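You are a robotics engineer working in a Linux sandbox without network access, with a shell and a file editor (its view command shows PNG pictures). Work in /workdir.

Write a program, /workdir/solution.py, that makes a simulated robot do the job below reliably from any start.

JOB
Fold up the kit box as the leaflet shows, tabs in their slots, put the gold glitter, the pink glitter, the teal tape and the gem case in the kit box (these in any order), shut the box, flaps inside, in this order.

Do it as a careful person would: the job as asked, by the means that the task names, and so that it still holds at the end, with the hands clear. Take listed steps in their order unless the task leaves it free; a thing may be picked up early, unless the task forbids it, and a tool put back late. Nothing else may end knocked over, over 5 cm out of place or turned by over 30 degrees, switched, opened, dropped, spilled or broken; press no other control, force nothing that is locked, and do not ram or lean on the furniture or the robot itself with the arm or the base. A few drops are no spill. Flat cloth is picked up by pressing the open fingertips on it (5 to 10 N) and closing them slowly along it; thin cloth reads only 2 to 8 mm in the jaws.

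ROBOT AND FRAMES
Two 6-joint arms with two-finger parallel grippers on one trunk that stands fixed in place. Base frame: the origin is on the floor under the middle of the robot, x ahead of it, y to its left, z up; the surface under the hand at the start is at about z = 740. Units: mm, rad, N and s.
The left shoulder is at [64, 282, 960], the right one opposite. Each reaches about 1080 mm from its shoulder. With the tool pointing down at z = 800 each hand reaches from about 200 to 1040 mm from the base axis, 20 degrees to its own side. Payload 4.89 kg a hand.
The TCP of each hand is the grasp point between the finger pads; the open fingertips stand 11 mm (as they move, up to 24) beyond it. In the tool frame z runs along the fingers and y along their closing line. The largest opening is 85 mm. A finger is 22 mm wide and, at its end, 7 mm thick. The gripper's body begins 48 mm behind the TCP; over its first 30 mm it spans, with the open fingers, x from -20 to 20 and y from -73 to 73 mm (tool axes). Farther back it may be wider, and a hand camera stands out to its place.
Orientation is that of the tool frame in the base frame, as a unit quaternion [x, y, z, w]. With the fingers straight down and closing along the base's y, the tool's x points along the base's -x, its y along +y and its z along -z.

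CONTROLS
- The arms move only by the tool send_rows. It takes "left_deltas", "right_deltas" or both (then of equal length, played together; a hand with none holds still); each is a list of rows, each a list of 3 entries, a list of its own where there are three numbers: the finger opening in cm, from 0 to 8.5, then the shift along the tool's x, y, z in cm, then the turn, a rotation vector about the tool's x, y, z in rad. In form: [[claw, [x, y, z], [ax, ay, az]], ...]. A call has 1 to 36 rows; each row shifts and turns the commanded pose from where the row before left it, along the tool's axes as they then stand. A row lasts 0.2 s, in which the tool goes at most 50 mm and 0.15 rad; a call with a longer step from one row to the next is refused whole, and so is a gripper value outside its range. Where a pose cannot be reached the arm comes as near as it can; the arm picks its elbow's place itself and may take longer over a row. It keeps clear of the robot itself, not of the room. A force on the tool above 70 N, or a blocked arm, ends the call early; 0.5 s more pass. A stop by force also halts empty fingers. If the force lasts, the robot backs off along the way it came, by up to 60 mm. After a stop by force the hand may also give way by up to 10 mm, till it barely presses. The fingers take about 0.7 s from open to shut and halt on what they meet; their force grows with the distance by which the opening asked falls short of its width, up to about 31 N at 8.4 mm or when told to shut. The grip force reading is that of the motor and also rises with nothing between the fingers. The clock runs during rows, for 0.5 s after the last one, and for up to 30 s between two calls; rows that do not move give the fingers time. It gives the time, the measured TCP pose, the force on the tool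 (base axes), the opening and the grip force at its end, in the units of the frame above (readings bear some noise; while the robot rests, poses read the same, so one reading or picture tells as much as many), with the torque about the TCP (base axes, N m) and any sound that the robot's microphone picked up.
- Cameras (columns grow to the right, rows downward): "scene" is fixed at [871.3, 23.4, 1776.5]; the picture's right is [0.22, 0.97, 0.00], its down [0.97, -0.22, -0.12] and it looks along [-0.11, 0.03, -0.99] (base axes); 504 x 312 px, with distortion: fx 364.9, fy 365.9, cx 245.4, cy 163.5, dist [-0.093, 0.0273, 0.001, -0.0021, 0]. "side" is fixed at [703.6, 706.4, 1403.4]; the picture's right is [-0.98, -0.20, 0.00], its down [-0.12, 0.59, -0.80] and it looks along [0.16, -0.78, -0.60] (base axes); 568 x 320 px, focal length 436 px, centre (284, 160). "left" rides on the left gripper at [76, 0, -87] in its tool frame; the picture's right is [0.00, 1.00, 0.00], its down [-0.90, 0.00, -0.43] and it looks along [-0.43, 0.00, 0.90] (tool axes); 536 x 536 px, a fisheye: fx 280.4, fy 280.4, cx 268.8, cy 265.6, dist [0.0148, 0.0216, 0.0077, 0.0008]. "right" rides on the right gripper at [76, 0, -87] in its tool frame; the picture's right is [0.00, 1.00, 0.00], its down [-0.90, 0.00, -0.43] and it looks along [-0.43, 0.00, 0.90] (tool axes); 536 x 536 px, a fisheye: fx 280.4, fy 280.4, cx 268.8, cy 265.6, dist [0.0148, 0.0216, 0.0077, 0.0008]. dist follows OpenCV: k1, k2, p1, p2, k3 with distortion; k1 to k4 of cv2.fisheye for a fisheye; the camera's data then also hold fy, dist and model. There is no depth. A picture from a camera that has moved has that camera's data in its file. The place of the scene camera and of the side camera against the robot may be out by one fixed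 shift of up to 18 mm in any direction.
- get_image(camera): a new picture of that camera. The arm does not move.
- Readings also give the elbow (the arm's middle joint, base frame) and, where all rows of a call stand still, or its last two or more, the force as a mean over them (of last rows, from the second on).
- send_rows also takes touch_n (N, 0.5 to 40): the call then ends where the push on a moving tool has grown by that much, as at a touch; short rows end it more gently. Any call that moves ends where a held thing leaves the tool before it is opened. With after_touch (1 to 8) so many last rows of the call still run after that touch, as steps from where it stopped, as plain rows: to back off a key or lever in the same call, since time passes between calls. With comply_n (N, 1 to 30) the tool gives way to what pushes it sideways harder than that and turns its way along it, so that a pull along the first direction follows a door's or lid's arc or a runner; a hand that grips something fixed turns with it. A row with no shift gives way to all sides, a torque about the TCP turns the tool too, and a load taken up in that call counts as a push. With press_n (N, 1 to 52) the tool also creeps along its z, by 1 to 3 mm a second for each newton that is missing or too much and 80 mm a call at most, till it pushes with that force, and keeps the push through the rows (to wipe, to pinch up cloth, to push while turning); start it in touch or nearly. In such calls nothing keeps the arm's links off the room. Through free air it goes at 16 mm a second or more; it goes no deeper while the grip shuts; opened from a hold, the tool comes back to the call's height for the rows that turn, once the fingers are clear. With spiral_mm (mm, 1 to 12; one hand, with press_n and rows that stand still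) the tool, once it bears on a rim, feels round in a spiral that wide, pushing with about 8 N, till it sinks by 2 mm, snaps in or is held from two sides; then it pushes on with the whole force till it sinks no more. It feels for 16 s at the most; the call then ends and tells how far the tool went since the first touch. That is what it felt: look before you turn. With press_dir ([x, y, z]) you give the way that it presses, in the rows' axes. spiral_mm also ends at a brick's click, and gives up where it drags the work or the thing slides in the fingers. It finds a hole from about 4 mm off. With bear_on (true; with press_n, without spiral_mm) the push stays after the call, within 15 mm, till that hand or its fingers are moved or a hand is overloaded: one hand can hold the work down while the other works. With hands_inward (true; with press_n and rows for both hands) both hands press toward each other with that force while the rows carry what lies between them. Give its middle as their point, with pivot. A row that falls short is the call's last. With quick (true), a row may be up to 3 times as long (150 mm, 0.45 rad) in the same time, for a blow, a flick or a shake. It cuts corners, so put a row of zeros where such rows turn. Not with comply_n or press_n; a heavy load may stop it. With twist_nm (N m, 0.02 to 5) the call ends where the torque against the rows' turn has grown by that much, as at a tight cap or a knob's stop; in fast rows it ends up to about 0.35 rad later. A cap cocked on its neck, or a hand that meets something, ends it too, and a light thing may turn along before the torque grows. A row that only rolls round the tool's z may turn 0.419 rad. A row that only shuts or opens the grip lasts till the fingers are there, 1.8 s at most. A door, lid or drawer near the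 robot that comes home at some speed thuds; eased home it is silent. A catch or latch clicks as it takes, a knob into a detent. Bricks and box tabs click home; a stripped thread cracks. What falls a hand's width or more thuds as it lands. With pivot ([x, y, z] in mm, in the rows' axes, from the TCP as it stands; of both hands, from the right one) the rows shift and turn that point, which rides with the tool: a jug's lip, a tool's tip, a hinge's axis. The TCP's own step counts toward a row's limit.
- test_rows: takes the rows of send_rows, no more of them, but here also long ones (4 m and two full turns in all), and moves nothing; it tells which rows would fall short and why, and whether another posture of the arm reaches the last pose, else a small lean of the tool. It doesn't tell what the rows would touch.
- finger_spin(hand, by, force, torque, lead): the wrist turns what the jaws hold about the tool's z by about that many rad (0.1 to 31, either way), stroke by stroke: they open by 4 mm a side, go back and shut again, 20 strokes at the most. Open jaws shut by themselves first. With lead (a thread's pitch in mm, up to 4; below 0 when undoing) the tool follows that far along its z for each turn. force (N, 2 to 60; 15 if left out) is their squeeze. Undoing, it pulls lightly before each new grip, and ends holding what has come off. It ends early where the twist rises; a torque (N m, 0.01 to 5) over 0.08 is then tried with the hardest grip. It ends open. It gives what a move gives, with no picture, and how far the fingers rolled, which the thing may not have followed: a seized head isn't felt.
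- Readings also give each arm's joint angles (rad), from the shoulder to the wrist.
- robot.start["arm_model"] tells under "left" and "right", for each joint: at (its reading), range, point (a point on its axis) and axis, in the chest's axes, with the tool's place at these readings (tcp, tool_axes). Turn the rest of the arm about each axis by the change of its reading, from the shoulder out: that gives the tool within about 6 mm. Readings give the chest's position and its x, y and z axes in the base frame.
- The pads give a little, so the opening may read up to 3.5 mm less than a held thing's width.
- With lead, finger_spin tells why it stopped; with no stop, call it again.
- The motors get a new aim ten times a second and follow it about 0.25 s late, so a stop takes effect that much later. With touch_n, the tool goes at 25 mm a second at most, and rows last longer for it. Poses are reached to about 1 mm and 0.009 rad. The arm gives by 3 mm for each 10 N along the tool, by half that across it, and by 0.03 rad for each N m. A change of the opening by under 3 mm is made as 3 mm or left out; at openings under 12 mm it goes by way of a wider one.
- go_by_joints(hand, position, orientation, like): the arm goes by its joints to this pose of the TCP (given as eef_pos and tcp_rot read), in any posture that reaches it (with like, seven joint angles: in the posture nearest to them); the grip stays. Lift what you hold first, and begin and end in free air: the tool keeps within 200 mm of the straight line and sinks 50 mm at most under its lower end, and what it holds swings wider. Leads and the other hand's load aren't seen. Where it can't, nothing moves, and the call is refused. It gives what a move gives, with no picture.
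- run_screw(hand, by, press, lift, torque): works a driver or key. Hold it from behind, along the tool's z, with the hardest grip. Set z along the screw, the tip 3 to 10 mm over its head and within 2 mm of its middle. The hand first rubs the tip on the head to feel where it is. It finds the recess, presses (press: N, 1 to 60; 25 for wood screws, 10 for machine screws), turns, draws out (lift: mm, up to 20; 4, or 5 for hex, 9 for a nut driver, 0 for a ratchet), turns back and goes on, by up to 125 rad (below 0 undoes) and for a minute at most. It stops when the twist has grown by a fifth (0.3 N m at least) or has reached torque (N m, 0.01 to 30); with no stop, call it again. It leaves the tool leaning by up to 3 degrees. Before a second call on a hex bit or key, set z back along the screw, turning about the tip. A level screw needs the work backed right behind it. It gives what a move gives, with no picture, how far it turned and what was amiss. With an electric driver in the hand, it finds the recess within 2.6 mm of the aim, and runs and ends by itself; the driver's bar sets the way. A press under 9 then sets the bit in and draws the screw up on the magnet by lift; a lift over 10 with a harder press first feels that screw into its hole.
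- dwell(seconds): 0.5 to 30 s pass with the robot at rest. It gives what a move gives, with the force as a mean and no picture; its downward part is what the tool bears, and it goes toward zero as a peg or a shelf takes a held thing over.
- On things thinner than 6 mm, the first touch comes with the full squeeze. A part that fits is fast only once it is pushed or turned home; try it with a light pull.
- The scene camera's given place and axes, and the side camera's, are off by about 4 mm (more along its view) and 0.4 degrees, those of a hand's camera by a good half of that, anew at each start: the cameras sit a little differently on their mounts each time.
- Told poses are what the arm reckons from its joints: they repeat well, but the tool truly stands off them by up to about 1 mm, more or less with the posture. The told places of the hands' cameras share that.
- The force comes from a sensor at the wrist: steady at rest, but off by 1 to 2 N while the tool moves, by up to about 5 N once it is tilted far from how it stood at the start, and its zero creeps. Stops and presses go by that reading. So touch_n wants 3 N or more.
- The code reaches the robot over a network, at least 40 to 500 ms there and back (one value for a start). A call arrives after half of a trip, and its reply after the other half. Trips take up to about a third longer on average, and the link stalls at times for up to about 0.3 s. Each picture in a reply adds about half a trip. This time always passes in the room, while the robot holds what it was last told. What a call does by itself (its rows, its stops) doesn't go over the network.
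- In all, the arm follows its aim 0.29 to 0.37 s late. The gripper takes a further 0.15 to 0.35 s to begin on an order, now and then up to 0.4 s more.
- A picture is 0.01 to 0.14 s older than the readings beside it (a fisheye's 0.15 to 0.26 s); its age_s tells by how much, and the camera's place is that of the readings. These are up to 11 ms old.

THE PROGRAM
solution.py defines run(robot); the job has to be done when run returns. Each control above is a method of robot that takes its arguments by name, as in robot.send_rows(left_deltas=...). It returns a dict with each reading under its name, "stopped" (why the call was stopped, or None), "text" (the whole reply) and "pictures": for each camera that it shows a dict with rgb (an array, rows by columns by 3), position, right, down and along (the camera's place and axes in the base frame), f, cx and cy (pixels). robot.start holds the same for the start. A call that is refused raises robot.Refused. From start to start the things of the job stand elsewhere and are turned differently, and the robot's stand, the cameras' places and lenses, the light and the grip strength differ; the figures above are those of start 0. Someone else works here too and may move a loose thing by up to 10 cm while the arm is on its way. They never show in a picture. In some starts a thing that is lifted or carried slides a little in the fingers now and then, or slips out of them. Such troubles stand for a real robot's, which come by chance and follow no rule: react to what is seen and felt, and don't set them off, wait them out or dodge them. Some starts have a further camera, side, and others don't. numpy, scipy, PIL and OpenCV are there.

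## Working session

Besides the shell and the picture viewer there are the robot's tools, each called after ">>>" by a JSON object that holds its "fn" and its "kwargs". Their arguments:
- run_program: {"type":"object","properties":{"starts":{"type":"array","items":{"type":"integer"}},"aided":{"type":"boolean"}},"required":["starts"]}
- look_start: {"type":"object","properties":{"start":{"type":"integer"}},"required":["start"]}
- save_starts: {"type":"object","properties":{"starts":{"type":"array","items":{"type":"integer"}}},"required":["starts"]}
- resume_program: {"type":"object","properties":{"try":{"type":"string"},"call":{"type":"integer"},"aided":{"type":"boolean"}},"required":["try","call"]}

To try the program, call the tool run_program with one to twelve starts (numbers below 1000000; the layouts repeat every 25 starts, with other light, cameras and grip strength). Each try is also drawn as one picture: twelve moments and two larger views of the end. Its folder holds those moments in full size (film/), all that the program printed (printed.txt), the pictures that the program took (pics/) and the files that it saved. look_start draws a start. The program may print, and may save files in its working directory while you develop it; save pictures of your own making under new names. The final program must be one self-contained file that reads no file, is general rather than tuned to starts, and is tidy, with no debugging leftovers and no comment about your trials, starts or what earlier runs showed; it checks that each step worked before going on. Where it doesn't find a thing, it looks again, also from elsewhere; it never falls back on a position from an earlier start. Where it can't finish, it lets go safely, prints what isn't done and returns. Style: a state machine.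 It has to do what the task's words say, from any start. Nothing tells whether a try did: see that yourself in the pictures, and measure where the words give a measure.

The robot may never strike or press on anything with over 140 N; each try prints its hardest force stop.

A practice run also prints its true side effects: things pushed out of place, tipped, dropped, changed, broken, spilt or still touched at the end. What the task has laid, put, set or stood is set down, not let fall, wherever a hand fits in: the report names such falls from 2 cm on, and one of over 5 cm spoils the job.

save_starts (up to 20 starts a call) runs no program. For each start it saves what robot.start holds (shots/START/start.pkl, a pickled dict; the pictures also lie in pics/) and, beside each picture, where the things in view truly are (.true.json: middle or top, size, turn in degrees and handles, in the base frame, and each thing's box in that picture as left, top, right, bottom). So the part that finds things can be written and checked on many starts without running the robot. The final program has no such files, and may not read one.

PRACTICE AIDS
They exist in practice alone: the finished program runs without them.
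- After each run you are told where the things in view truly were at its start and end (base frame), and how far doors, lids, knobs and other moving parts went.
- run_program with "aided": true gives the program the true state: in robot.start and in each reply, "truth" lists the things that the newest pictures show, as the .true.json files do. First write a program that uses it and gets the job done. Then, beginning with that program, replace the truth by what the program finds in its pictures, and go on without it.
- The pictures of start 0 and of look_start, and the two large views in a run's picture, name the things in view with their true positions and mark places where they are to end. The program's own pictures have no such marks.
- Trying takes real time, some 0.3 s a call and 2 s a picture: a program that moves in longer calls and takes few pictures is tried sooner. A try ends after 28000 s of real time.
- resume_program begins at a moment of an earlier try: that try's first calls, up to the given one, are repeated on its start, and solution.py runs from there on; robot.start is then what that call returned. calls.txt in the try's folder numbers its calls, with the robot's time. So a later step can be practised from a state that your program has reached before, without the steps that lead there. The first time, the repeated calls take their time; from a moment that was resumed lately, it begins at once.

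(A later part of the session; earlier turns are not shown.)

```bash
cd /workdir/src; sed -n 400,770p e_job.py; cat mk.py z_eyes.py; ls ../runs/051_start48 ../runs/051_start48/pics | head -40
```

```text
        self.grasp, self.failed_ways, held = grasp, [], arms.opening(hand)

        def placing(above):
            return self.place_pose(thing, grasp, above)._replace(width=0)

        arms.move({hand: [backed(grasp, 60, 0), placing(66)]}, speed=120, carrying=True)
        arms.move({hand: [placing(-8)]}, touch_n=4, carrying=True, rest=0)
        if arms.aim[hand].position[2] > placing(26).position[2]:
            raise Trouble(f"the {name} met something on its way into the box")
        self.grasp = None
        arms.grip(held + 10, hand)
        arms.rise(215, hand)
        self.look()

    # -- shutting

    def corner_pose(self, y, z, lean=15):
        """The leading corners of the front hand's fingers are at (y, z)."""
        tip = [0, y - FINGER * cos(lean), z - FINGER * sin(lean)]
        return self.box.tool(tip, -EY, lean, width=40)

    def finger_pose(self, y, z):
        """The leading fingertip of the rear hand, which is wide open, is at (y, z)."""
        reach = WIDE / 2 + 7
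        return self.box.tool([0, y + reach * cos(42), z - reach * sin(42)], -EX, 42, EY, WIDE)

    def clamp_pose(self, angle):
        """One finger is on the lid, which stands at this angle, the other behind the back wall."""
        lean = np.degrees(np.arccos((1.8 * cos(angle) - 10.5 * sin(angle) - 1.5) / WIDE)) - angle
        tip = [0, 68.3 - WIDE / 2 * cos(lean), 41 + WIDE / 2 * sin(lean)]
        return self.box.tool(tip, -EX, lean, EY, WIDE)

    def lower_lid(self):
        """While the front hand holds the box, the rear one stands the back wall up, then bends the
        lid over, so that the wings come down inside the ears."""
        arms, front, rear = self.arms, self.front, self.rear

        def on_back(angle):
            return self.finger_pose(66.5 + 155 * cos(angle) + 1.5 * sin(angle),
                                    1.5 + 155 * sin(angle) - 1.5 * cos(angle))

        def on_lid(angle, radius):
            return self.finger_pose(66.5 - radius * sin(angle) + 1.5 * cos(angle),
                                    51.5 + radius * cos(angle) + 1.5 * sin(angle))

        arms.move({front: [self.corner_pose(-70, 100, 45), self.corner_pose(-47.4, 74, 45)],
                   rear: [self.finger_pose(250, 150), on_back(30)]})
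        arms.settle(front, rear)
        arms.press(12, front)
        self.expect({"back wall": 45, "lid": 35})
        arms.move({rear: [on_back(a) for a in (45, 60, 75, 88)]
                   + [on_lid(10, 100), on_lid(25, 95), on_lid(40, 90), self.clamp_pose(54)]},
                  speed=55)
        arms.move({front: [arms.shifted(front, 9 * EZ)]})
        arms.move({front: [arms.shifted(front, self.box.axes @ [0, -60, 5])]})
        arms.settle(front)

    def tuck_flap(self):
        """The front hand bends the flap in behind the front wall while the lid comes down."""
        arms, front, rear = self.arms, self.front, self.rear

        def corners(*way):
            return [self.corner_pose(y, z) for y, z in way]

        arms.move({rear: [self.clamp_pose(62)]}, speed=30)
        arms.move({front: corners((-110, 114), (-78, 112))})
        arms.move({front: corners((-68, 96), (-62, 88), (-56, 83), (-48, 80))}, speed=30)
        arms.move({rear: [self.clamp_pose(a) for a in (66, 70, 76, 81)],
                   front: corners((-48, 73), (-48, 67), (-51, 62), (-55, 61))}, speed=20)
        arms.move({front: corners((-90, 70))}, speed=50)
        arms.move({rear: [self.clamp_pose(a) for a in (86, 91)]}, speed=20)

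    def level_lid(self):
        """Presses the lid's front end level with the walls. It resists if the flap is not in."""
        arms, front = self.arms, self.front

        def at(height):
            return self.corner_pose(-26 - 0.7 * (height - 53), height + 2 * FINGER * sin(35), 35)

        arms.move({front: [at(130), at(100)]})
        resisted = arms.move({front: [at(54)]}, touch_n=3)
        height = self.tip(front)[2] - FINGER * sin(35)
        arms.move({front: [at(130)]})
        return not resisted or height < 56.5

    # -- the states

    def survey(self):
        """Finds the flat blank and the things, and chooses where to work."""
        for back in 100, 200, 0:
            self.park(back)
            scene = self.arms.picture("scene")
            rough = self.eyes.search_box(scene, self.folds, 1)
            if rough:
                break
        else:
            raise Trouble("the blank is not in sight")
        side = 1 if sin(rough.heading) > 0 else -1
        self.box = Frame(rough.x, rough.y, rough.heading, side)
        self.front, self.rear = ("right", "left") if side == 1 else ("left", "right")
        self.look()
        self.eyes.align_scene(rough, self.box)
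        places = np.array([self.locate(name).place for name in THINGS])
        along = np.linalg.svd(places - places.mean(0))[2][0]
        self.board = Frame(*places.mean(0), np.degrees(np.arctan2(along[1], along[0])))
        self.work_x = min(745, places[:, 0].min() - 205)
        self.roomy_x = min(820, places[:, 0].min() - 178)
        return "lay_blank"

    def lay_blank(self):
        """Both hands take the blank lightly between its ends and slide it to the work place."""
        arms, goal = self.arms, self.blank_place()
        ends = {self.front: (-170.5 - 7, -1), self.rear: (282 + 7, 1)}
        lean = 20 if abs(cos(self.box.heading)) > cos(45) else 0
        farther = self.front if cos(self.box.heading) < 0 else self.rear
        level = {}

        def at(box, hand, gap, height):
            """Where the blank points at the robot, the hands lean for reach and for room."""
            y, outward = ends[hand]
            toward, corner = (-outward * EY, 7) if hand == farther else (EX, FINGER)
            return box.tool([0, y + outward * gap, height + corner * sin(lean)], -EX, lean, toward)

        arms.move({hand: [at(self.box, hand, 10, 70)] for hand in ends})
        arms.lower({hand: [at(self.box, hand, 10, 6)] for hand in ends})
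        arms.settle(*ends)
        for hand in ends:
            on_table = arms.move({hand: [at(self.box, hand, 10, -7)]}, speed=8, rest=0, touch_n=3)
            above = arms.measured(hand).position - at(self.box, hand, 10, 0).position
            level[hand] = above[2] - 0.6 if on_table else 0.0
        arms.move({hand: [at(self.box, hand, 10, level[hand]), at(self.box, hand, -2, level[hand])]
                   for hand in ends}, speed=25)
        arms.move({hand: [at(step, hand, -2, level[hand]) for step in self.box.steps_to(goal)]
                   for hand in ends}, speed=60)
        rode_up = any(arms.tip(hand)[2] - TABLE - level[hand] > 1.6 + FINGER * sin(lean)
                      for hand in ends)
        arms.move({hand: [at(goal, hand, 8, level[hand] + 1), at(goal, hand, 8, 70)]
                   for hand in ends}, speed=100)
        self.box = goal
        self.look(felt=None if rode_up else 1)
        return "fold_sides"

    def fold_sides(self):
        if self.astray(self.blank_place()):
            return "lay_blank"
        if not self.unfolded("side", 70):
            return "fold_front_ears"
        end = self.unfolded("side", 70)[0]
        flat = self.folds[paired("side", end)] == 0
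        self.pin(self.rear, -18 * end, 15, 40, 30, self.box.tool([100 * end, -60, 110]))
        self.fold_panel(self.front, paired("side", end), -5, 50, -EX, 152, 14, rest=83)
        self.arms.rise(100, self.rear)
        self.folds.update({paired(kind, end): -12 for kind in ("front ear", "back ear")})
        self.box = self.box.moved(dx=1)  # the pressing hand draws the card along a little
        self.look(felt=0 if flat else None)
        return "fold_sides"

    def fold_front_ears(self):
        if self.astray(self.blank_place()):
            return "lay_blank"
        ends = self.unfolded("front ear", 70)
        if not ends:
            return "fold_front_wall"
        self.pin(self.rear, 0, 45, 25, 30, self.ear_pose(ends[0], -1, 0, 0, 26, 90))
        for end in ends:
            self.fold_ear(self.front, end, -1, 150, 0)
        self.arms.rise(100, self.rear)
        self.look()
        return "fold_front_ears"

    def fold_front_wall(self):
        """Raises the front wall against the ears, rolls the inner wall over them and presses
        its tabs into the slots."""
        arms, front, rear = self.arms, self.front, self.rear
        if self.folds["front wall"] > 80:
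            self.folds.update(dict.fromkeys(LOCKED_BY_TABS, 90))
            return "fold_back_ears"
        if self.folds["front wall"] < 15 and self.astray(self.blank_place()):
            return "lay_blank"
        self.pin(rear, 0, 45, 25, 30, self.box.tool([0, -190, 110], -EY))
        if self.folds["front wall"] < 15:
            self.raise_flat_wall()
        else:
            self.raise_sprung_wall()
        self.roll_inner_wall()

        def over_ridge(y, height):
            return self.box.tool([-62 + FINGER * cos(40), y, height + FINGER * sin(40)], -EX, 40)

        arms.rise(80, rear)
        ridge = self.tip(front)[1] + 4
        arms.move({rear: [over_ridge(30, 85), over_ridge(ridge, 72)]})
        arms.lower({rear: [over_ridge(ridge, 62)]})
        arms.clicks = 0
        for _ in range(4):
            arms.press(42, rear)
            arms.move({front: [arms.shifted(front, self.box.axes @ [0, -3, 0])]}, speed=15)
            arms.grip(13, front)
            arms.wait(0.5)
            if arms.clicks >= 2:
                break
            arms.press(12, rear)
            arms.grip(0, front)
        arms.rise(85, rear)
        if arms.clicks < 2:
            self.pin(rear, 0, 45, 25, 30, arms.aim[front])
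            raise Trouble("the tabs did not click into their slots")
        self.folds.update(dict.fromkeys(LOCKED_BY_TABS, 90))
        arms.move({rear: [self.box.tool([0, 150, 120])]})
        self.release_front_wall()
        self.look()
        return "fold_front_wall"

    def fold_back_ears(self):
        ends = self.unfolded("back ear", 76)
        if not ends:
            return "fold_wings"
        self.pinch_front_wall(self.box.tool([60, 170, 110]))
        self.carry(self.work_place())
        for end in reversed(ends):
            self.fold_ear(self.rear, end, 1, 155, 15)
        self.release_front_wall()
        self.look()
        return "fold_back_ears"

    def fold_wings(self):
        """The wings are set a little past upright, so that they find their own way into the box."""
        if not self.unfolded("wing", 80):
            return "fold_flap"
        end = self.unfolded("wing", 80)[-1]
        self.bring(self.work_place(self.roomy_x if end == NEAR else self.work_x))
        self.pin(self.front, 0, 160, 40, 20, self.box.tool([130 * end, 235, 110]))
        self.fold_panel(self.rear, paired("wing", end), 198, 43.5, -EX, 160, 10, rest=94)
        self.arms.rise(110, self.front)
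        self.look()
        return "fold_wings"

    def fold_flap(self):
        """The flap is creased only lightly: its spring is what keeps the lid shut."""
        if self.folds["flap"] > 40:
            return "raise_back_wall"
        self.bring(self.work_place(np.clip(self.box.x, self.work_x, self.roomy_x)))
        self.pin(self.front, 0, 160, 40, 20, self.box.tool([0, 303, 100], EY))
        self.fold_panel(self.rear, "flap", 0, 42.4, EY, 115, 0.5, rest=60)
        self.arms.rise(110, self.front)
        self.look()
        return "fold_flap"

    def raise_back_wall(self):
        """Raises the back wall against its ears, then turns the open lid out of the arms' way."""
        if self.folds["back wall"] > 28:
            return "pack"
        arms, rear = self.arms, self.rear

        def by_wing(angle, width=0, above=0):
            tip = [-81, 66.5 + 125 * cos(angle) - (17 + above) * sin(angle),
                   1.5 + 125 * sin(angle) + (17 + above) * cos(angle)]
            return self.box.tool(tip, EY, 20 - angle)._replace(width=width)

        def behind_lid(angle):
            return self.box.tool([0, 77.5 + 174.5 * cos(angle), max(3, 174 * sin(angle) - 22)], EY)

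        self.pinch_front_wall(self.box.tool([-40, 220, 150], EY))
        self.carry(self.work_place())
        if self.folds["back wall"] < 12:
            arms.move({rear: [by_wing(0, 30, 45)]})
            arms.lower({rear: [by_wing(0, 30)]})
            arms.pinch(rear, 1, 8, "the wing")
            arms.move({rear: [by_wing(a) for a in (10, 20, 30, 40, 30, 20)]},
                      speed=60, carrying=True)
            arms.grip(30, rear)
        self.expect({"back wall": 40, "lid": 4})
        arms.rise(140, rear)
        arms.move({rear: [self.box.tool([0, 280, 140], EY), self.box.tool([0, 280, 50], EY)]})
        arms.lower({rear: [self.box.tool([0, 280, 12], EY)]})
        arms.move({rear: [behind_lid(a) for a in np.linspace(12, 95, 10)]}, speed=60)
        arms.wait(5)
        arms.move({rear: [behind_lid(a) for a in np.linspace(85, 35, 6)]
                   + [self.box.tool([0, 270, 130], EY)]}, speed=100, rest=0)
        arms.move({rear: [self.park_pose(rear)]})
        self.carry(self.packing_place())
        self.release_front_wall()
        arms.rise(215, self.front)
        self.look()
        return "raise_back_wall"

    def pack(self):
        """Puts the next thing in the box. One that lies badly, in the box or too close beside it
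        for the fingers, is first slid to a better place."""
        for name, spot in self.packed.items():
            if self.misplaced(name) and self.slides[name] < 3:
                self.slide_thing(name, spot, THINGS[name].place)
                return "pack"
        name = next((name for name in THINGS if name not in self.packed), None)
        if name is None:
            return "shut_lid"
        if self.astray(self.packing_place()):
            self.bring(self.packing_place())
            self.arms.rise(215, self.front)
            self.look()
        spot = self.locate(name)
        place = self.box.from_base([*spot.place, TABLE])[:2]
        wall = np.clip(place, [-88, -68], [88, 200])
        if in_box(spot, self.box):
            self.packed[name] = spot
        elif 5 < np.linalg.norm(place - wall) < 58 and self.slides[name] < 3:
            self.slide_thing(name, spot, wall + 72 * unit(place - wall))
        else:
            self.put_in(name, spot)
        return "pack"

    def shut_lid(self):
        """Shuts the lid and holds it till its creases have settled."""
        arms, rear = self.arms, self.rear
        if self.folds["back wall"] + self.folds["lid"] > 170 and self.folds["flap"] > 70:
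            return "done"
        if self.folds["lid"] > 30:
            return "give_up"  # the wings of a creased lid no longer clear the ears
        self.bring(self.work_place())
        self.lower_lid()
        for _ in range(4):
            self.tuck_flap()
            if self.level_lid():
                break
        else:
            raise Trouble("the flap does not go in")
        self.expect({"back wall": 88, "lid": 92, "flap": 88})
        arms.wait(15)
        arms.move({rear: [arms.shifted(rear, self.box.axes @ [0, 10, 70])]}, speed=80)
        self.look()
        return "shut_lid"

    def recover(self):
        """After trouble: lets go, looks afresh and takes the broken-off step up again."""
        self.let_go()
        if self.step != "survey":
            self.look()
        return self.step

    def give_up(self):
        """Lets go and tells what is not done."""
        try:
            self.let_go()
        except (Trouble, self.arms.robot.Refused) as trouble:
            print(f"The hands could not be drawn back: {trouble}")
        missing = [f"putting the {name} in" for name in THINGS if name not in self.packed]
        folding = [] if self.step in ("pack", "shut_lid") else ["folding the box"]
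        print("Not done: " + ", ".join(folding + missing + ["shutting the box"]) + ".")
        return "stopped"


def run(robot):
    job, state, visits = Job(robot), "survey", Counter()
    while state not in ("done", "stopped"):
        visits[state] += 1
        if visits[state] > MOST_VISITS.get(state, 8):
            state = "give_up"
        elif state not in ("recover", "give_up"):
            job.step = state
        try:
            state = getattr(job, state)()
        except (Trouble, robot.Refused) as trouble:
            print(f"{state}: {trouble}")
            state = "recover"
    if state == "done":
        print("The box is folded, packed and shut.")
#!/usr/bin/env python3
# mk.py truth|eyes|final [run state [nth]] [stop=state]
import sys,json,subprocess,glob
a=[x for x in sys.argv[1:] if '=' not in x]; stop=[x[5:] for x in sys.argv if x.startswith('stop=')]
R=lambda f:open('/workdir/src/'+f).read()
s=R('a_base.py')+R('b_arms.py')+R('c_model.py')+R('d_truth.py' if a[0]=='truth' else 'd_eyes.py')+R('e_job.py')
if a[0]=='final': s=''.join(l for l in s.splitlines(True) if not l.lstrip().startswith('DEBUG'))
if a[0]!='final':
    res=None
    if len(a)>1:
        d=glob.glob(f'/workdir/runs/{a[1]}*')[0]
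        res=[x for x in map(json.loads,open(d+'/states.jsonl')) if x['state']==a[2]][int(a[3]) if len(a)>3 else 0]
        print('resume',d.split('/')[-1],'call',res['call']-2)
        res['call']-=2
    s+=f"\nRESUME={res!r}\nSTOP_AT={(stop or [None])[0]!r}\n"+R('z_debug.py')
    for x in sys.argv:
        if x.startswith('fault='): s+=R('../dev/faults/'+x[6:]+'.py')
open('/workdir/solution.py','w').write(s); compile(s,'s','exec'); subprocess.call('date')

../runs/051_start48:
calls.txt
film
film.png
log.txt
looks.jsonl
pics
printed.txt
solution.py
states.jsonl

../runs/051_start48/pics:
000_left.json
000_left.png
000_right.json
000_right.png
000_scene.json
000_scene.png
000_side.json
000_side.png
002_scene.json
002_scene.png
004_left.json
004_left.png
006_right.json
006_right.png
007_scene.json
007_scene.png
008_scene.json
008_scene.png
009_left.json
009_left.png
010_right.json
010_right.png
011_scene.json
011_scene.png
012_scene.json
012_scene.png
024_left.json
024_left.png
```

```bash
cd /workdir; python3 -c "
from PIL import Image
ims=[Image.open(f'runs/051_start48/pics/{n}.png').convert('RGB') for n in ('002_scene','011_scene')]
W=Image.new('RGB',(1008,1248))
for i,im in enumerate(ims): W.paste(im.resize((1008,624),Image.LANCZOS),(0,624*i))
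W.save('/tmp/a.png')"; cat dev/t_item.py; cat src/z_debug.py; ls shots | wc -l
```

```text
exec(open('/workdir/dev/data.py').read())
from layouts import truth
import os
for cam in('scene','side'):
  M={n:[] for n in THINGS}; O={n:[] for n in THINGS}; dev=[]; hd=[]; t0=time.time()
  for n in range(40):
    f=f'shots/{n}/pics/000_{cam}.png'
    if not os.path.exists(f): continue
    p=load(f); T=truth(n); v=ColourView(p,(850,0),600,0.7); E=[]
    for k,t in THINGS.items():
        s=v.find(t,8); M[k].append(DEBUG['mark']); O[k]+=DEBUG['fits']
        if s is None: print(cam,n,k,'NONE',round(DEBUG['mark'],2),end='; '); continue
        E.append(s.place-T[k]['centre'][:2])
        if np.linalg.norm(E[-1])>25: print(cam,n,k,'FAR',E[-1].round(),end='; ')
        if k=='gem case': hd.append((s.heading-T[k]['yaw']+90)%180-90)
    if E: dev.append(np.abs(E-np.mean(E,0)).max())
  print('\n',cam,{k:(round(min(M[k]),2),round(np.median(M[k]),2),max(O[k]+[0])) for k in M},'dev',np.round(np.percentile(dev,[50,100]),1),'gem heading',np.round(np.percentile(hd,[0,50,100])),round((time.time()-t0)/40,2))
for run in sorted(glob.glob('runs/03[457]*')):
    Ls=[L for L in looks(run) if 'pack:' in L['where'] and L['camera']!='scene']; o=[]
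    for L,k in zip(Ls,THINGS):
        T=L['truth'][k]; s=ColourView(load(L['file']),np.array(T['centre'])+[10,-10,0],110,1.5).find(THINGS[k],8)
        o.append(f"{L['camera'][0]}{DEBUG['mark']:.2f}"+(f"({s.place[0]-T['centre'][0]:.1f},{s.place[1]-T['centre'][1]:.1f})"+(f"{(s.heading-T['yaw']+90)%180-90:.0f}" if k=='gem case' else '') if s else 'NONE'))
    if o: print(run[5:],*o)

# ---- debug layer
import sys, json, traceback
DEBUG={}; TRUTH={}; JOB=[None]; CALL=[0]; FRESH={}
SH={'front wall':'FW','wall top':'WT','inner wall':'IW','back wall':'BW','lid':'LID','flap':'FL','side':'S','front ear':'FE','back ear':'BE','wing':'W'}
def short(n):
    return n[0]+SH[n.split(' ',1)[1]] if n.startswith(('near','far')) else SH.get(n,n)
def log(*a):
    with open('log.txt','a') as f: f.write(' '.join(str(x) for x in a)+'\n')
def true_box(side):
    b=TRUTH['kit box']; yaw=b['yaw']
    for n in('kit box front wall','kit box wall top','kit box inner wall','kit box back wall','kit box lid'):
        if n in TRUTH and FRESH[n]==FRESH['kit box'] and abs(b.get('tilt',0))<2:
            a=TRUTH[n]['axis']; y2=np.degrees(np.arctan2(a[1],a[0])); yaw+=((y2-yaw+90)%180-90)/2; break
    return Frame(b['centre'][0],b['centre'][1],yaw+90,side)
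def true_folds(b):
    o={}
    for n,t in TRUTH.items():
        if 'now' in t and n.startswith('kit box'):
            k=n[8:].replace('lid flap','flap').replace('lid wing','wing')
            k=k.replace('left','near' if b.side==1 else 'far').replace('right','far' if b.side==1 else 'near')
            o[k]=t['now']
    return o
class Spy:
    def __init__(s,r): s.r=r; s.start=r.start; s.Refused=r.Refused; s.take(r.start); s.last=r.start; s.seen={}
    def take(s,r):
        for t in r.get('truth',[]): TRUTH[t['name']]=t; FRESH[t['name']]=CALL[0]
    def get_image(s,**k):
        CALL[0]+=1; r=s.r.get_image(**k); s.take(r); j=JOB[0]
        with open('looks.jsonl','a') as f:
            f.write(json.dumps(dict(call=CALL[0],camera=k['camera'],where=s.where(),truth=TRUTH,fresh=FRESH,side=j.box.side if j.box else 0,folds={a:float(b) for a,b in j.folds.items()},prior=[float(v) for v in(j.box.x,j.box.y,j.box.heading)] if j.box else None,packed=list(j.packed)))+'\n')
        return r
    def where(s):
        fs=[f for f in traceback.extract_stack() if f.name not in('send','move','where','wait','note','send_rows','dwell','get_image','picture','run','_run','<listcomp>','<module>','traced')]
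        fs=[f for f in fs if f.filename==fs[-1].filename]
        return '/'.join(f.name for f in fs[-2:])+f':{fs[-1].lineno}'
    def send_rows(s,**k): return s.note(s.r.send_rows(**k),k)
    def dwell(s,**k): return s.note(s.r.dwell(**k),k)
    def note(s,r,k):
        CALL[0]+=1; s.take(r); j=JOB[0]; b=j.box or BASE; o=[]
        for h in HANDS:
            p=np.array(r[h+'_eef_pos']); w=r[h+'_width']; q=b.from_base(p+Rotation.from_quat(r[h+'_tcp_rot']).apply(EZ)*tip_length(w)); f=np.array(r[h+'_contact_force'])@b.axes
            if h+'_deltas' in k or np.linalg.norm(f)>5 or 'seconds' in k:
                o.append(f"{'F' if h==j.front else 'L' if h==j.rear else h[0]}({q[0]:.0f},{q[1]:.0f},{q[2]:.1f})"+(f"f({f[0]:.0f},{f[1]:.0f},{f[2]:.0f})" if np.linalg.norm(f)>2 else '')+(f"w{w:.1f}" if w>.5 else ''))
        if 'kit box' in TRUTH and j.box:
            t=true_box(b.side); c=b.from_base(t.origin); o.append(f"|{c[0]:.0f},{c[1]:.0f},{wrap(t.heading-b.heading):.0f}"+(f" t{TRUTH['kit box']['tilt']}" if TRUTH['kit box'].get('tilt') else ''))
            now={short(n):v for n,v in true_folds(b).items()}
            for n in THINGS:
                if n in TRUTH:
                    if np.linalg.norm(np.array(TRUTH[n]['centre'])-s.seen.get(n,0))>2.5:
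                        if n in s.seen: o.append(n[:4]+str(np.round(t.from_base(TRUTH[n]['centre'])).astype(int).tolist()).replace(' ','')+f"t{TRUTH[n].get('tilt',0)}")
                        s.seen[n]=np.array(TRUTH[n]['centre'])
            for n,v in now.items():
                if abs(v-s.seen.get(n,0))>2.5: o.append(f"{n}={v:.0f}"); s.seen[n]=v
        if r['stopped']: o.append('TOUCH' if 'as much as' in r['stopped'] else 'LOST' if 'left the tool' in r['stopped'] else 'STOP '+r['stopped'][:70])
        o+=[l for l in r['text'].split('\n') if not l.startswith(('left','right','chest','time','stopped','stops so'))]
        log(f"{CALL[0]} {s.where()}",*o); s.last=r
        return r
def snapshot(job,state):
    d={k:getattr(job,k) for k in('front','rear','work_x','roomy_x','folds')}
    F=lambda b:b and [b.x,b.y,b.heading,b.side]; e=job.eyes
    d.update(state=state,call=CALL[0],box=F(job.box),board=F(job.board),truth=TRUTH,packed=list(job.packed),eyes=[e.ahead,list(e.scene_shift),e.misses])
    with open('states.jsonl','a') as f: f.write(json.dumps(d,default=float)+'\n')
    log(f"== {state} after call {CALL[0]} t={job.arms.reading['time']:.0f}")
_init=Job.__init__
def init(s,robot):
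    JOB[0]=s; _init(s,robot)
    if RESUME:
        d=RESUME; CALL[0]=d['call']
        for k in('front','rear','work_x','roomy_x','folds'): setattr(s,k,d[k])
        for k,v in d['truth'].items(): TRUTH.setdefault(k,v); FRESH.setdefault(k,-1)
        s.box=Frame(*d['box']); s.board=Frame(*d['board']); s.eyes.ahead,sh,s.eyes.misses=d['eyes']; s.eyes.scene_shift=np.array(sh); s.eyes.ahead=list(s.eyes.ahead.values()) if isinstance(s.eyes.ahead,dict) else s.eyes.ahead
        for h in HANDS: s.arms.aim[h]=s.arms.aim[h]._replace(width=0)
        s.survey=lambda:(s.look(),d['state'])[1]
Job.__init__=init
def traced(name):
    f=getattr(Job,name)
    def traced(s,*a,**k):
        if name not in('look','let_go'): snapshot(s,name)
        if name==STOP_AT: raise SystemExit
        old=dict(s.folds); dbt=list(s.doubtful); prior=s.box
        try: r=f(s,*a,**k)
        except Trouble as e: log('!! TROUBLE',name,e); raise
        if name=='look':
            b=s.box; o=[f"LOOK d({b.x-prior.x:.0f},{b.y-prior.y:.0f},{wrap(b.heading-prior.heading):.0f}) m{min(DEBUG['marks']):.2f}"]; tf={}
            if 'kit box' in TRUTH:
                t=true_box(b.side); tf=true_folds(b); o.append(f"err({b.x-t.x:.1f},{b.y-t.y:.1f},{wrap(b.heading-t.heading):.1f})")
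            o+=[f"{short(n)}{v:.0f}"+(f"/{tf[n]:.0f}" if n in tf else '') for n,v in s.folds.items() if n in dbt or abs(v-tf.get(n,v))>9]
            log(*o,*sorted(n[:4] for n in s.packed))
        return r
    setattr(Job,name,traced)
for _n in dir(Job):
    if _n in('survey','lay_blank','raise_back_wall','pack','shut_lid','give_up','look','let_go') or (_n.startswith('fold_') and _n not in('fold_ear','fold_panel')): traced(_n)
_ft=Job.find_thing
def ft(s,picture,name,*a):
    r=_ft(s,picture,name,*a)
    log('THING',name[:4],f"m{DEBUG['mark']:.2f}",r and (np.round(r.place-TRUTH[name]['centre'][:2],1).tolist() if name in TRUTH else np.round(r.place).tolist()),r and (r.heading,r.support)); return r
Job.find_thing=ft
_run=run
def run(robot):
    try: _run(Spy(robot))
    except SystemExit: log('stopped as asked')
    except Exception: log(traceback.format_exc()[-900:])
    log('== end',JOB[0].arms.reading['time'])
40
```

View /tmp/a.png

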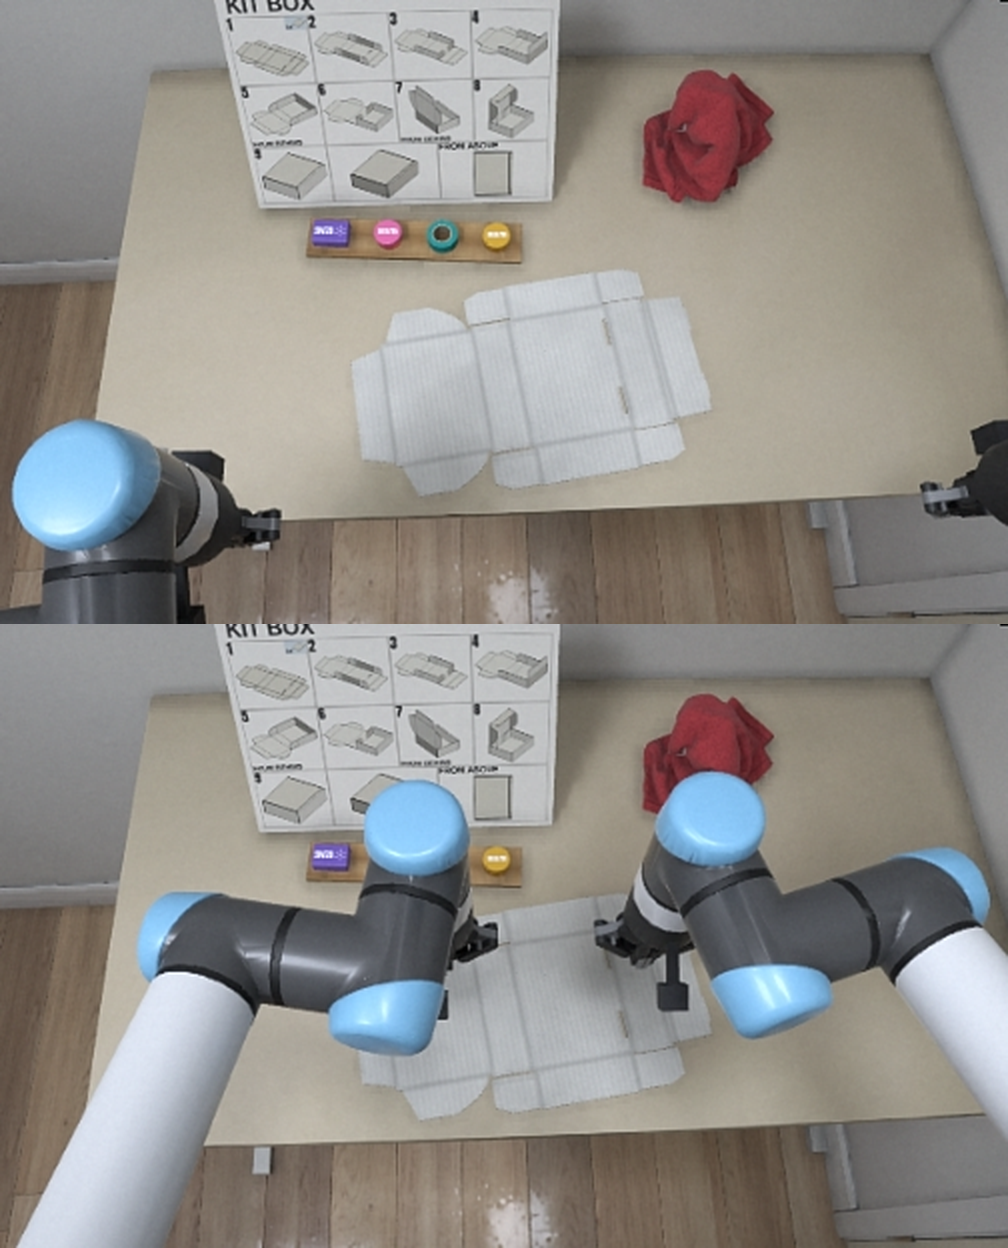

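```bash
cd /workdir; grep -n -B32 -A22 "TROUBLE" runs/051_start50/log.txt | cut -c1-210 | head -90
```

```text
82-80 fold_front_ears/fold_ear:947 L(2,45,7.3)f(-4,-0,25) F(54,-36,18.1) |1,-0,0
83-81 fold_front_ears/fold_ear:948 L(2,45,7.3)f(-4,0,25) F(60,-90,18.3) |1,-0,0 fFE=86 fS=84
84-82 fold_ear/rise:236 L(2,45,7.3)f(-3,-0,25) F(60,-90,80.2) |1,-0,0
85-83 fold_front_ears/rise:236 L(0,44,86.3)f(-1,-1,-2) |1,-0,0
86-84 fold_front_ears/rise:236 L(1,44,100.1)f(-1,-1,-2) |1,-0,0
87-85 look/hover:734 L(-9,155,164.5) F(-10,-65,166.1) |1,-0,0
88-LOOK d(1,-0,-0) m0.65 err(-0.2,0.1,-0.2) nFE88/87 fFE86/86
89-== fold_front_ears after call 87 t=223
90-== fold_front_wall after call 87 t=223
91-88 fold_front_wall/pin:794 L(1,45,69.6) F(0,-191,109.7) |0,-0,0
92-89 pin/lower:203 L(1,45,11.8) |0,-0,0
93-90 pin/press:224 L(1,45,7.4)f(-8,2,24) |0,-0,0
94-91 raise_flat_wall/lift_edge:879 L(1,45,7.4)f(-8,1,24) F(-0,-192,70.8) |1,-0,0
95-92 lift_edge/lower:203 L(2,45,7.4)f(-7,1,24) F(-1,-192,6.6) |1,-0,0
96-93 raise_flat_wall/lift_edge:883 L(2,45,7.4)f(-5,1,24) F(0,-192,-0.7) |1,-0,-0 TOUCH
97-94 raise_flat_wall/lift_edge:886 L(2,45,7.4)f(-4,1,23) F(-0,-182,-0.4)f(0,-8,1) |1,-0,-0
98-95 raise_flat_wall/lift_edge:892 L(2,46,7.4)f(-4,5,24) F(-0,-180,-0.5)f(0,-17,2) |1,2,-0
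99-96 raise_flat_wall/lift_edge:899 L(3,48,7.2)f(-5,9,25) F(-1,-155,36.9)f(0,-5,2) |2,3,-1 IW=48 WT=13
100-97 raise_flat_wall/lift_edge:901 L(3,47,7.3)f(-4,7,25) F(-0,-192,0.5) |2,3,-1 IW=21 WT=1
101-98 fold_front_wall/raise_flat_wall:967 L(3,45,7.3)f(-4,6,25) F(0,-63,72.3)f(1,-1,3) |2,0,-1 IW=68 WT=13 FW=71
102-99 fold_front_wall/raise_flat_wall:968 L(3,45,7.3)f(-3,6,25) F(-0,-155,71.9) |2,0,-1 IW=34 WT=1 FW=33
103-100 fold_front_wall/raise_flat_wall:972 L(3,45,7.3)f(-3,5,25) F(52,-184,71.7)w49.9 |2,0,-1
104-101 fold_front_wall/raise_flat_wall:973 L(3,45,7.3)f(-3,5,25) F(52,-53,66.5)f(3,-1,3)w52.8 |2,0,-1 IW=66 WT=10 FW=71
105-102 fold_front_wall/roll_inner_wall:991 L(3,45,7.3)f(-3,5,25) F(52,-50,56.4)f(0,-2,5)w42.5 |2,0,-1 IW=95 FW=65 LOST
106-103 fold_front_wall/roll_inner_wall:991 L(4,45,7.4)f(-2,5,24) F(52,-49,55.1)f(-3,-3,10)w42.7 |2,0,-1 IW=100
107-104 fold_front_wall/roll_inner_wall:991 L(4,45,7.3)f(-2,5,26) F(52,-51,51.6)f(-7,-4,24)w39.6 |2,0,-0 IW=108 nS=90 fS=90
108-105 fold_front_wall/roll_inner_wall:991 L(4,45,7.3)f(-2,4,26) F(54,-50,46.5)f(-1,3,27)w35.5 |2,0,-0 nFE=96 FW=69 fFE=97
109-106 fold_front_wall/roll_inner_wall:991 L(4,45,7.3)f(-1,3,25) F(54,-48,45.6)f(-2,11,36)w31.7 |2,0,-0 IW=112
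110-107 fold_front_wall/roll_inner_wall:991 L(4,44,7.3)f(0,2,24) F(54,-49,45.4)f(-4,15,42)w26.4 |2,-1,-0 WT=7
111-108 fold_front_wall/roll_inner_wall:991 L(4,44,7.5)f(1,1,24) F(54,-46,44.9)f(-5,25,48)w21.6 |2,-1,-0
112-109 fold_front_wall/roll_inner_wall:991 L(4,42,7.5)f(3,-3,23) F(54,-46,44.5)f(-5,32,49)w18.5 |3,-2,-1 nFE=89 FW=72 fFE=89
113-110 pinch/grip:210 L(4,40,7.6)f(4,-9,25) F(54,-43,44.3)f(-3,39,50)w5.3 |3,-5,-1
114:!! TROUBLE fold_front_wall the doubled front wall is not between the fingers
115-111 let_go/rise:236 L(1,109,105.6)f(-1,-0,-2) F(56,-53,44.5)f(0,18,50) |5,-17,-1 IW=116
116-112 let_go/rise:236 L(0,117,120.0)f(-1,-0,-2) F(56,-53,43.8)f(1,19,49) |5,-18,-1 FW=74
117-113 let_go/rise:236 F(53,-63,92.5) |2,-22,-0 IW=68 WT=1 FW=41 fFE=86 fS=86 LOST
118-114 let_go/rise:236 F(53,-48,120.7) |2,-22,-0
119-115 look/hover:734 L(-10,155,164.9) F(-9,-65,165.4) |2,-22,-0 nS=87
120-LOOK d(2,-22,-0) m0.54 err(-0.1,-0.3,-0.0) FW30/41 WT15/1
121-== fold_front_wall after call 117 t=295
122-118 fold_front_wall/pin:794 L(-0,46,69.8)f(-1,-1,-2) F(0,-190,110.7) |0,0,0
123-119 pin/lower:203 L(-0,46,11.8) |0,0,0
124-120 pin/press:224 L(0,46,7.4)f(-8,2,25) |1,0,-0
125-121 fold_front_wall/raise_sprung_wall:979 L(1,45,7.3)f(-7,1,25) F(51,-80,96.7)w83.5 |1,0,-0
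126-122 fold_front_wall/raise_sprung_wall:980 L(1,46,7.6)f(-6,1,25) F(52,-33,65.3)f(0,-1,-2)w84.0 |1,0,0 FW=86 fFE=89
127-123 fold_front_wall/raise_sprung_wall:984 L(1,46,7.5)f(-6,2,25) F(52,-41,65.7)w72.5 |1,0,0
128-124 fold_front_wall/raise_sprung_wall:984 L(1,46,7.5)f(-5,1,25) F(52,-49,63.6)w56.9 |1,0,0
129-125 fold_front_wall/raise_sprung_wall:984 L(1,46,7.5)f(-5,1,24) F(52,-49,54.8)w46.8 |1,0,0 IW=82
130-126 fold_front_wall/roll_inner_wall:991 L(1,46,7.5)f(-5,1,24) F(52,-49,53.2)w40.8 |1,0,0 IW=96 WT=5
131-127 fold_front_wall/roll_inner_wall:991 L(1,46,7.6)f(-5,1,24) F(52,-50,43.1)f(-0,-0,2)w37.9 |1,0,0 IW=108
132-128 fold_front_wall/roll_inner_wall:991 L(1,46,7.6)f(-5,0,24) F(52,-53,34.6)f(0,0,3)w31.2 |1,0,0 IW=122 WT=8
133-129 fold_front_wall/roll_inner_wall:991 L(1,46,7.6)f(-5,0,24) F(51,-54,28.4)f(1,3,2)w28.3 |2,0,0 IW=131 FW=90
134-130 fold_front_wall/roll_inner_wall:991 L(1,45,7.7)f(-4,0,24) F(51,-55,25.8)f(-1,5,5)w25.2 |2,0,0 WT=15
135-131 fold_front_wall/roll_inner_wall:991 L(1,45,7.7)f(-4,-0,24) F(52,-57,23.3)f(-2,6,5)w20.4 |2,-1,0 WT=27
136-132 fold_front_wall/roll_inner_wall:991 L(2,45,7.7)f(-4,-0,24) F(52,-60,20.4)f(-2,5,3)w15.1 |2,-1,-0 IW=126 WT=41
```

```bash
cd /workdir; grep -n -B10 -A14 "TROUBLE" runs/051_start65/log.txt | cut -c1-210 | head -60; grep -h THING runs/051_*/log.txt runs/042_*/log.txt | awk '{print $2,$3}' | sort | uniq -c | sort -k2,2 -k3,3 | awk '{printf "%s:%s×%s ",$2,$3,$1}'
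```

```text
289-281 put_in/grip:210 F(3,18,18.9)w48.5 |0,0,-0 pink[3,26,13]t0
290-282 put_in/rise:236 F(3,18,214.4)w48.5 |0,0,-0
291-283 look/hover:734 F(-109,30,215.0) L(110,31,215.1) |0,0,-0
292-LOOK d(0,-1,-0) m0.54 err(0.7,-0.6,-0.2) gold pink
293-== pack after call 285 t=739
294-THING teal m0.98 [-1.5, -2.5] (0, 8.0)
295-287 pack/put_in:1074 F(-119,-241,160.7)w70.3 L(341,92,214.3) |-1,1,0
296-THING teal m0.98 [-1.0, -2.6] (0, 8.0)
297-289 pack/put_in:1080 F(-119,-236,48.3)f(2,-1,-1)w60.5 |-1,1,0 teal[-172,-245,17]t0
298-290 put_in/lower:203 F(-119,-244,26.3)f(2,-1,-0)w60.5 |-1,1,0 TOUCH
299:!! TROUBLE pack something is in the way of the fingers
300-291 let_go/rise:236 F(-116,-175,215.1)f(1,-1,-1)w60.5 |-1,1,0
301-292 look/hover:734 F(-111,30,215.3) L(110,30,215.5)f(1,-0,2) |-1,1,0
302-LOOK d(0,1,0) m0.54 err(1.0,0.1,0.0) gold pink
303-== pack after call 294 t=755
304-THING teal m0.98 [-1.4, -3.3] (0, 8.0)
305-296 pack/put_in:1074 F(-170,-243,158.3)w70.3 L(341,92,215.1) |0,1,0
306-THING teal m0.98 [-1.8, -2.0] (0, 8.0)
307-298 pack/put_in:1080 F(-173,-238,45.8)w60.5 |0,1,0
308-299 put_in/lower:203 F(-169,-246,15.8)w60.5 |0,1,0
309-300 pinch/grip:210 F(-168,-246,12.5)f(2,-1,0)w39.1 |0,1,0
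310-301 pack/put_in:1090 F(57,3,79.2)w39.1 |0,1,0 teal[55,2,84]t16
311-302 pack/put_in:1091 F(57,3,11.7)w39.1 |1,-0,0 teal[54,3,17]t8 TOUCH
312-303 put_in/grip:210 F(57,3,13.6)w49.2 |1,-0,0 teal[53,2,12]t0
313-304 put_in/rise:236 F(56,3,215.5)w49.2 |1,-0,0
gem:m0.00×6 gem:m0.26×1 gem:m0.58×1 gem:m0.65×1 gem:m0.70×2 gem:m0.71×1 gem:m0.73×1 gem:m0.75×1 gem:m0.76×3 gem:m0.77×3 gem:m0.78×2 gem:m0.79×1 gem:m0.80×2 gem:m0.82×2 gem:m0.83×1 gem:m0.84×5 gem:m0.85×1 gem:m0.86×2 gem:m0.87×3 gem:m0.88×7 gem:m0.89×3 gem:m0.90×6 gem:m0.91×3 gem:m0.92×5 gem:m0.93×3 gem:m0.94×3 gem:m0.95×7 gem:m0.96×2 gold:m0.00×1 gold:m0.21×1 gold:m0.34×1 gold:m0.43×1 gold:m0.75×1 gold:m0.84×2 gold:m0.87×2 gold:m0.88×5 gold:m0.89×14 gold:m0.90×10 gold:m0.91×5 gold:m0.92×12 gold:m0.93×9 gold:m0.94×3 gold:m0.95×1 pink:m0.00×5 pink:m0.37×1 pink:m0.49×2 pink:m0.53×1 pink:m0.59×1 pink:m0.62×1 pink:m0.68×1 pink:m0.76×1 pink:m0.80×1 pink:m0.90×3 pink:m0.91×11 pink:m0.92×14 pink:m0.93×5 pink:m0.94×10 pink:m0.95×11 pink:m0.96×3 pink:m0.97×2 pink:m0.98×1 teal:m0.00×1 teal:m0.17×1 teal:m0.35×1 teal:m0.48×1 teal:m0.50×1 teal:m0.56×1 teal:m0.78×1 teal:m0.86×1 teal:m0.89×2 teal:m0.90×1 teal:m0.92×2 teal:m0.93×3 teal:m0.94×3 teal:m0.95×8 teal:m0.96×8 teal:m0.97×14 teal:m0.98×21 teal:m0.99×4 
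```

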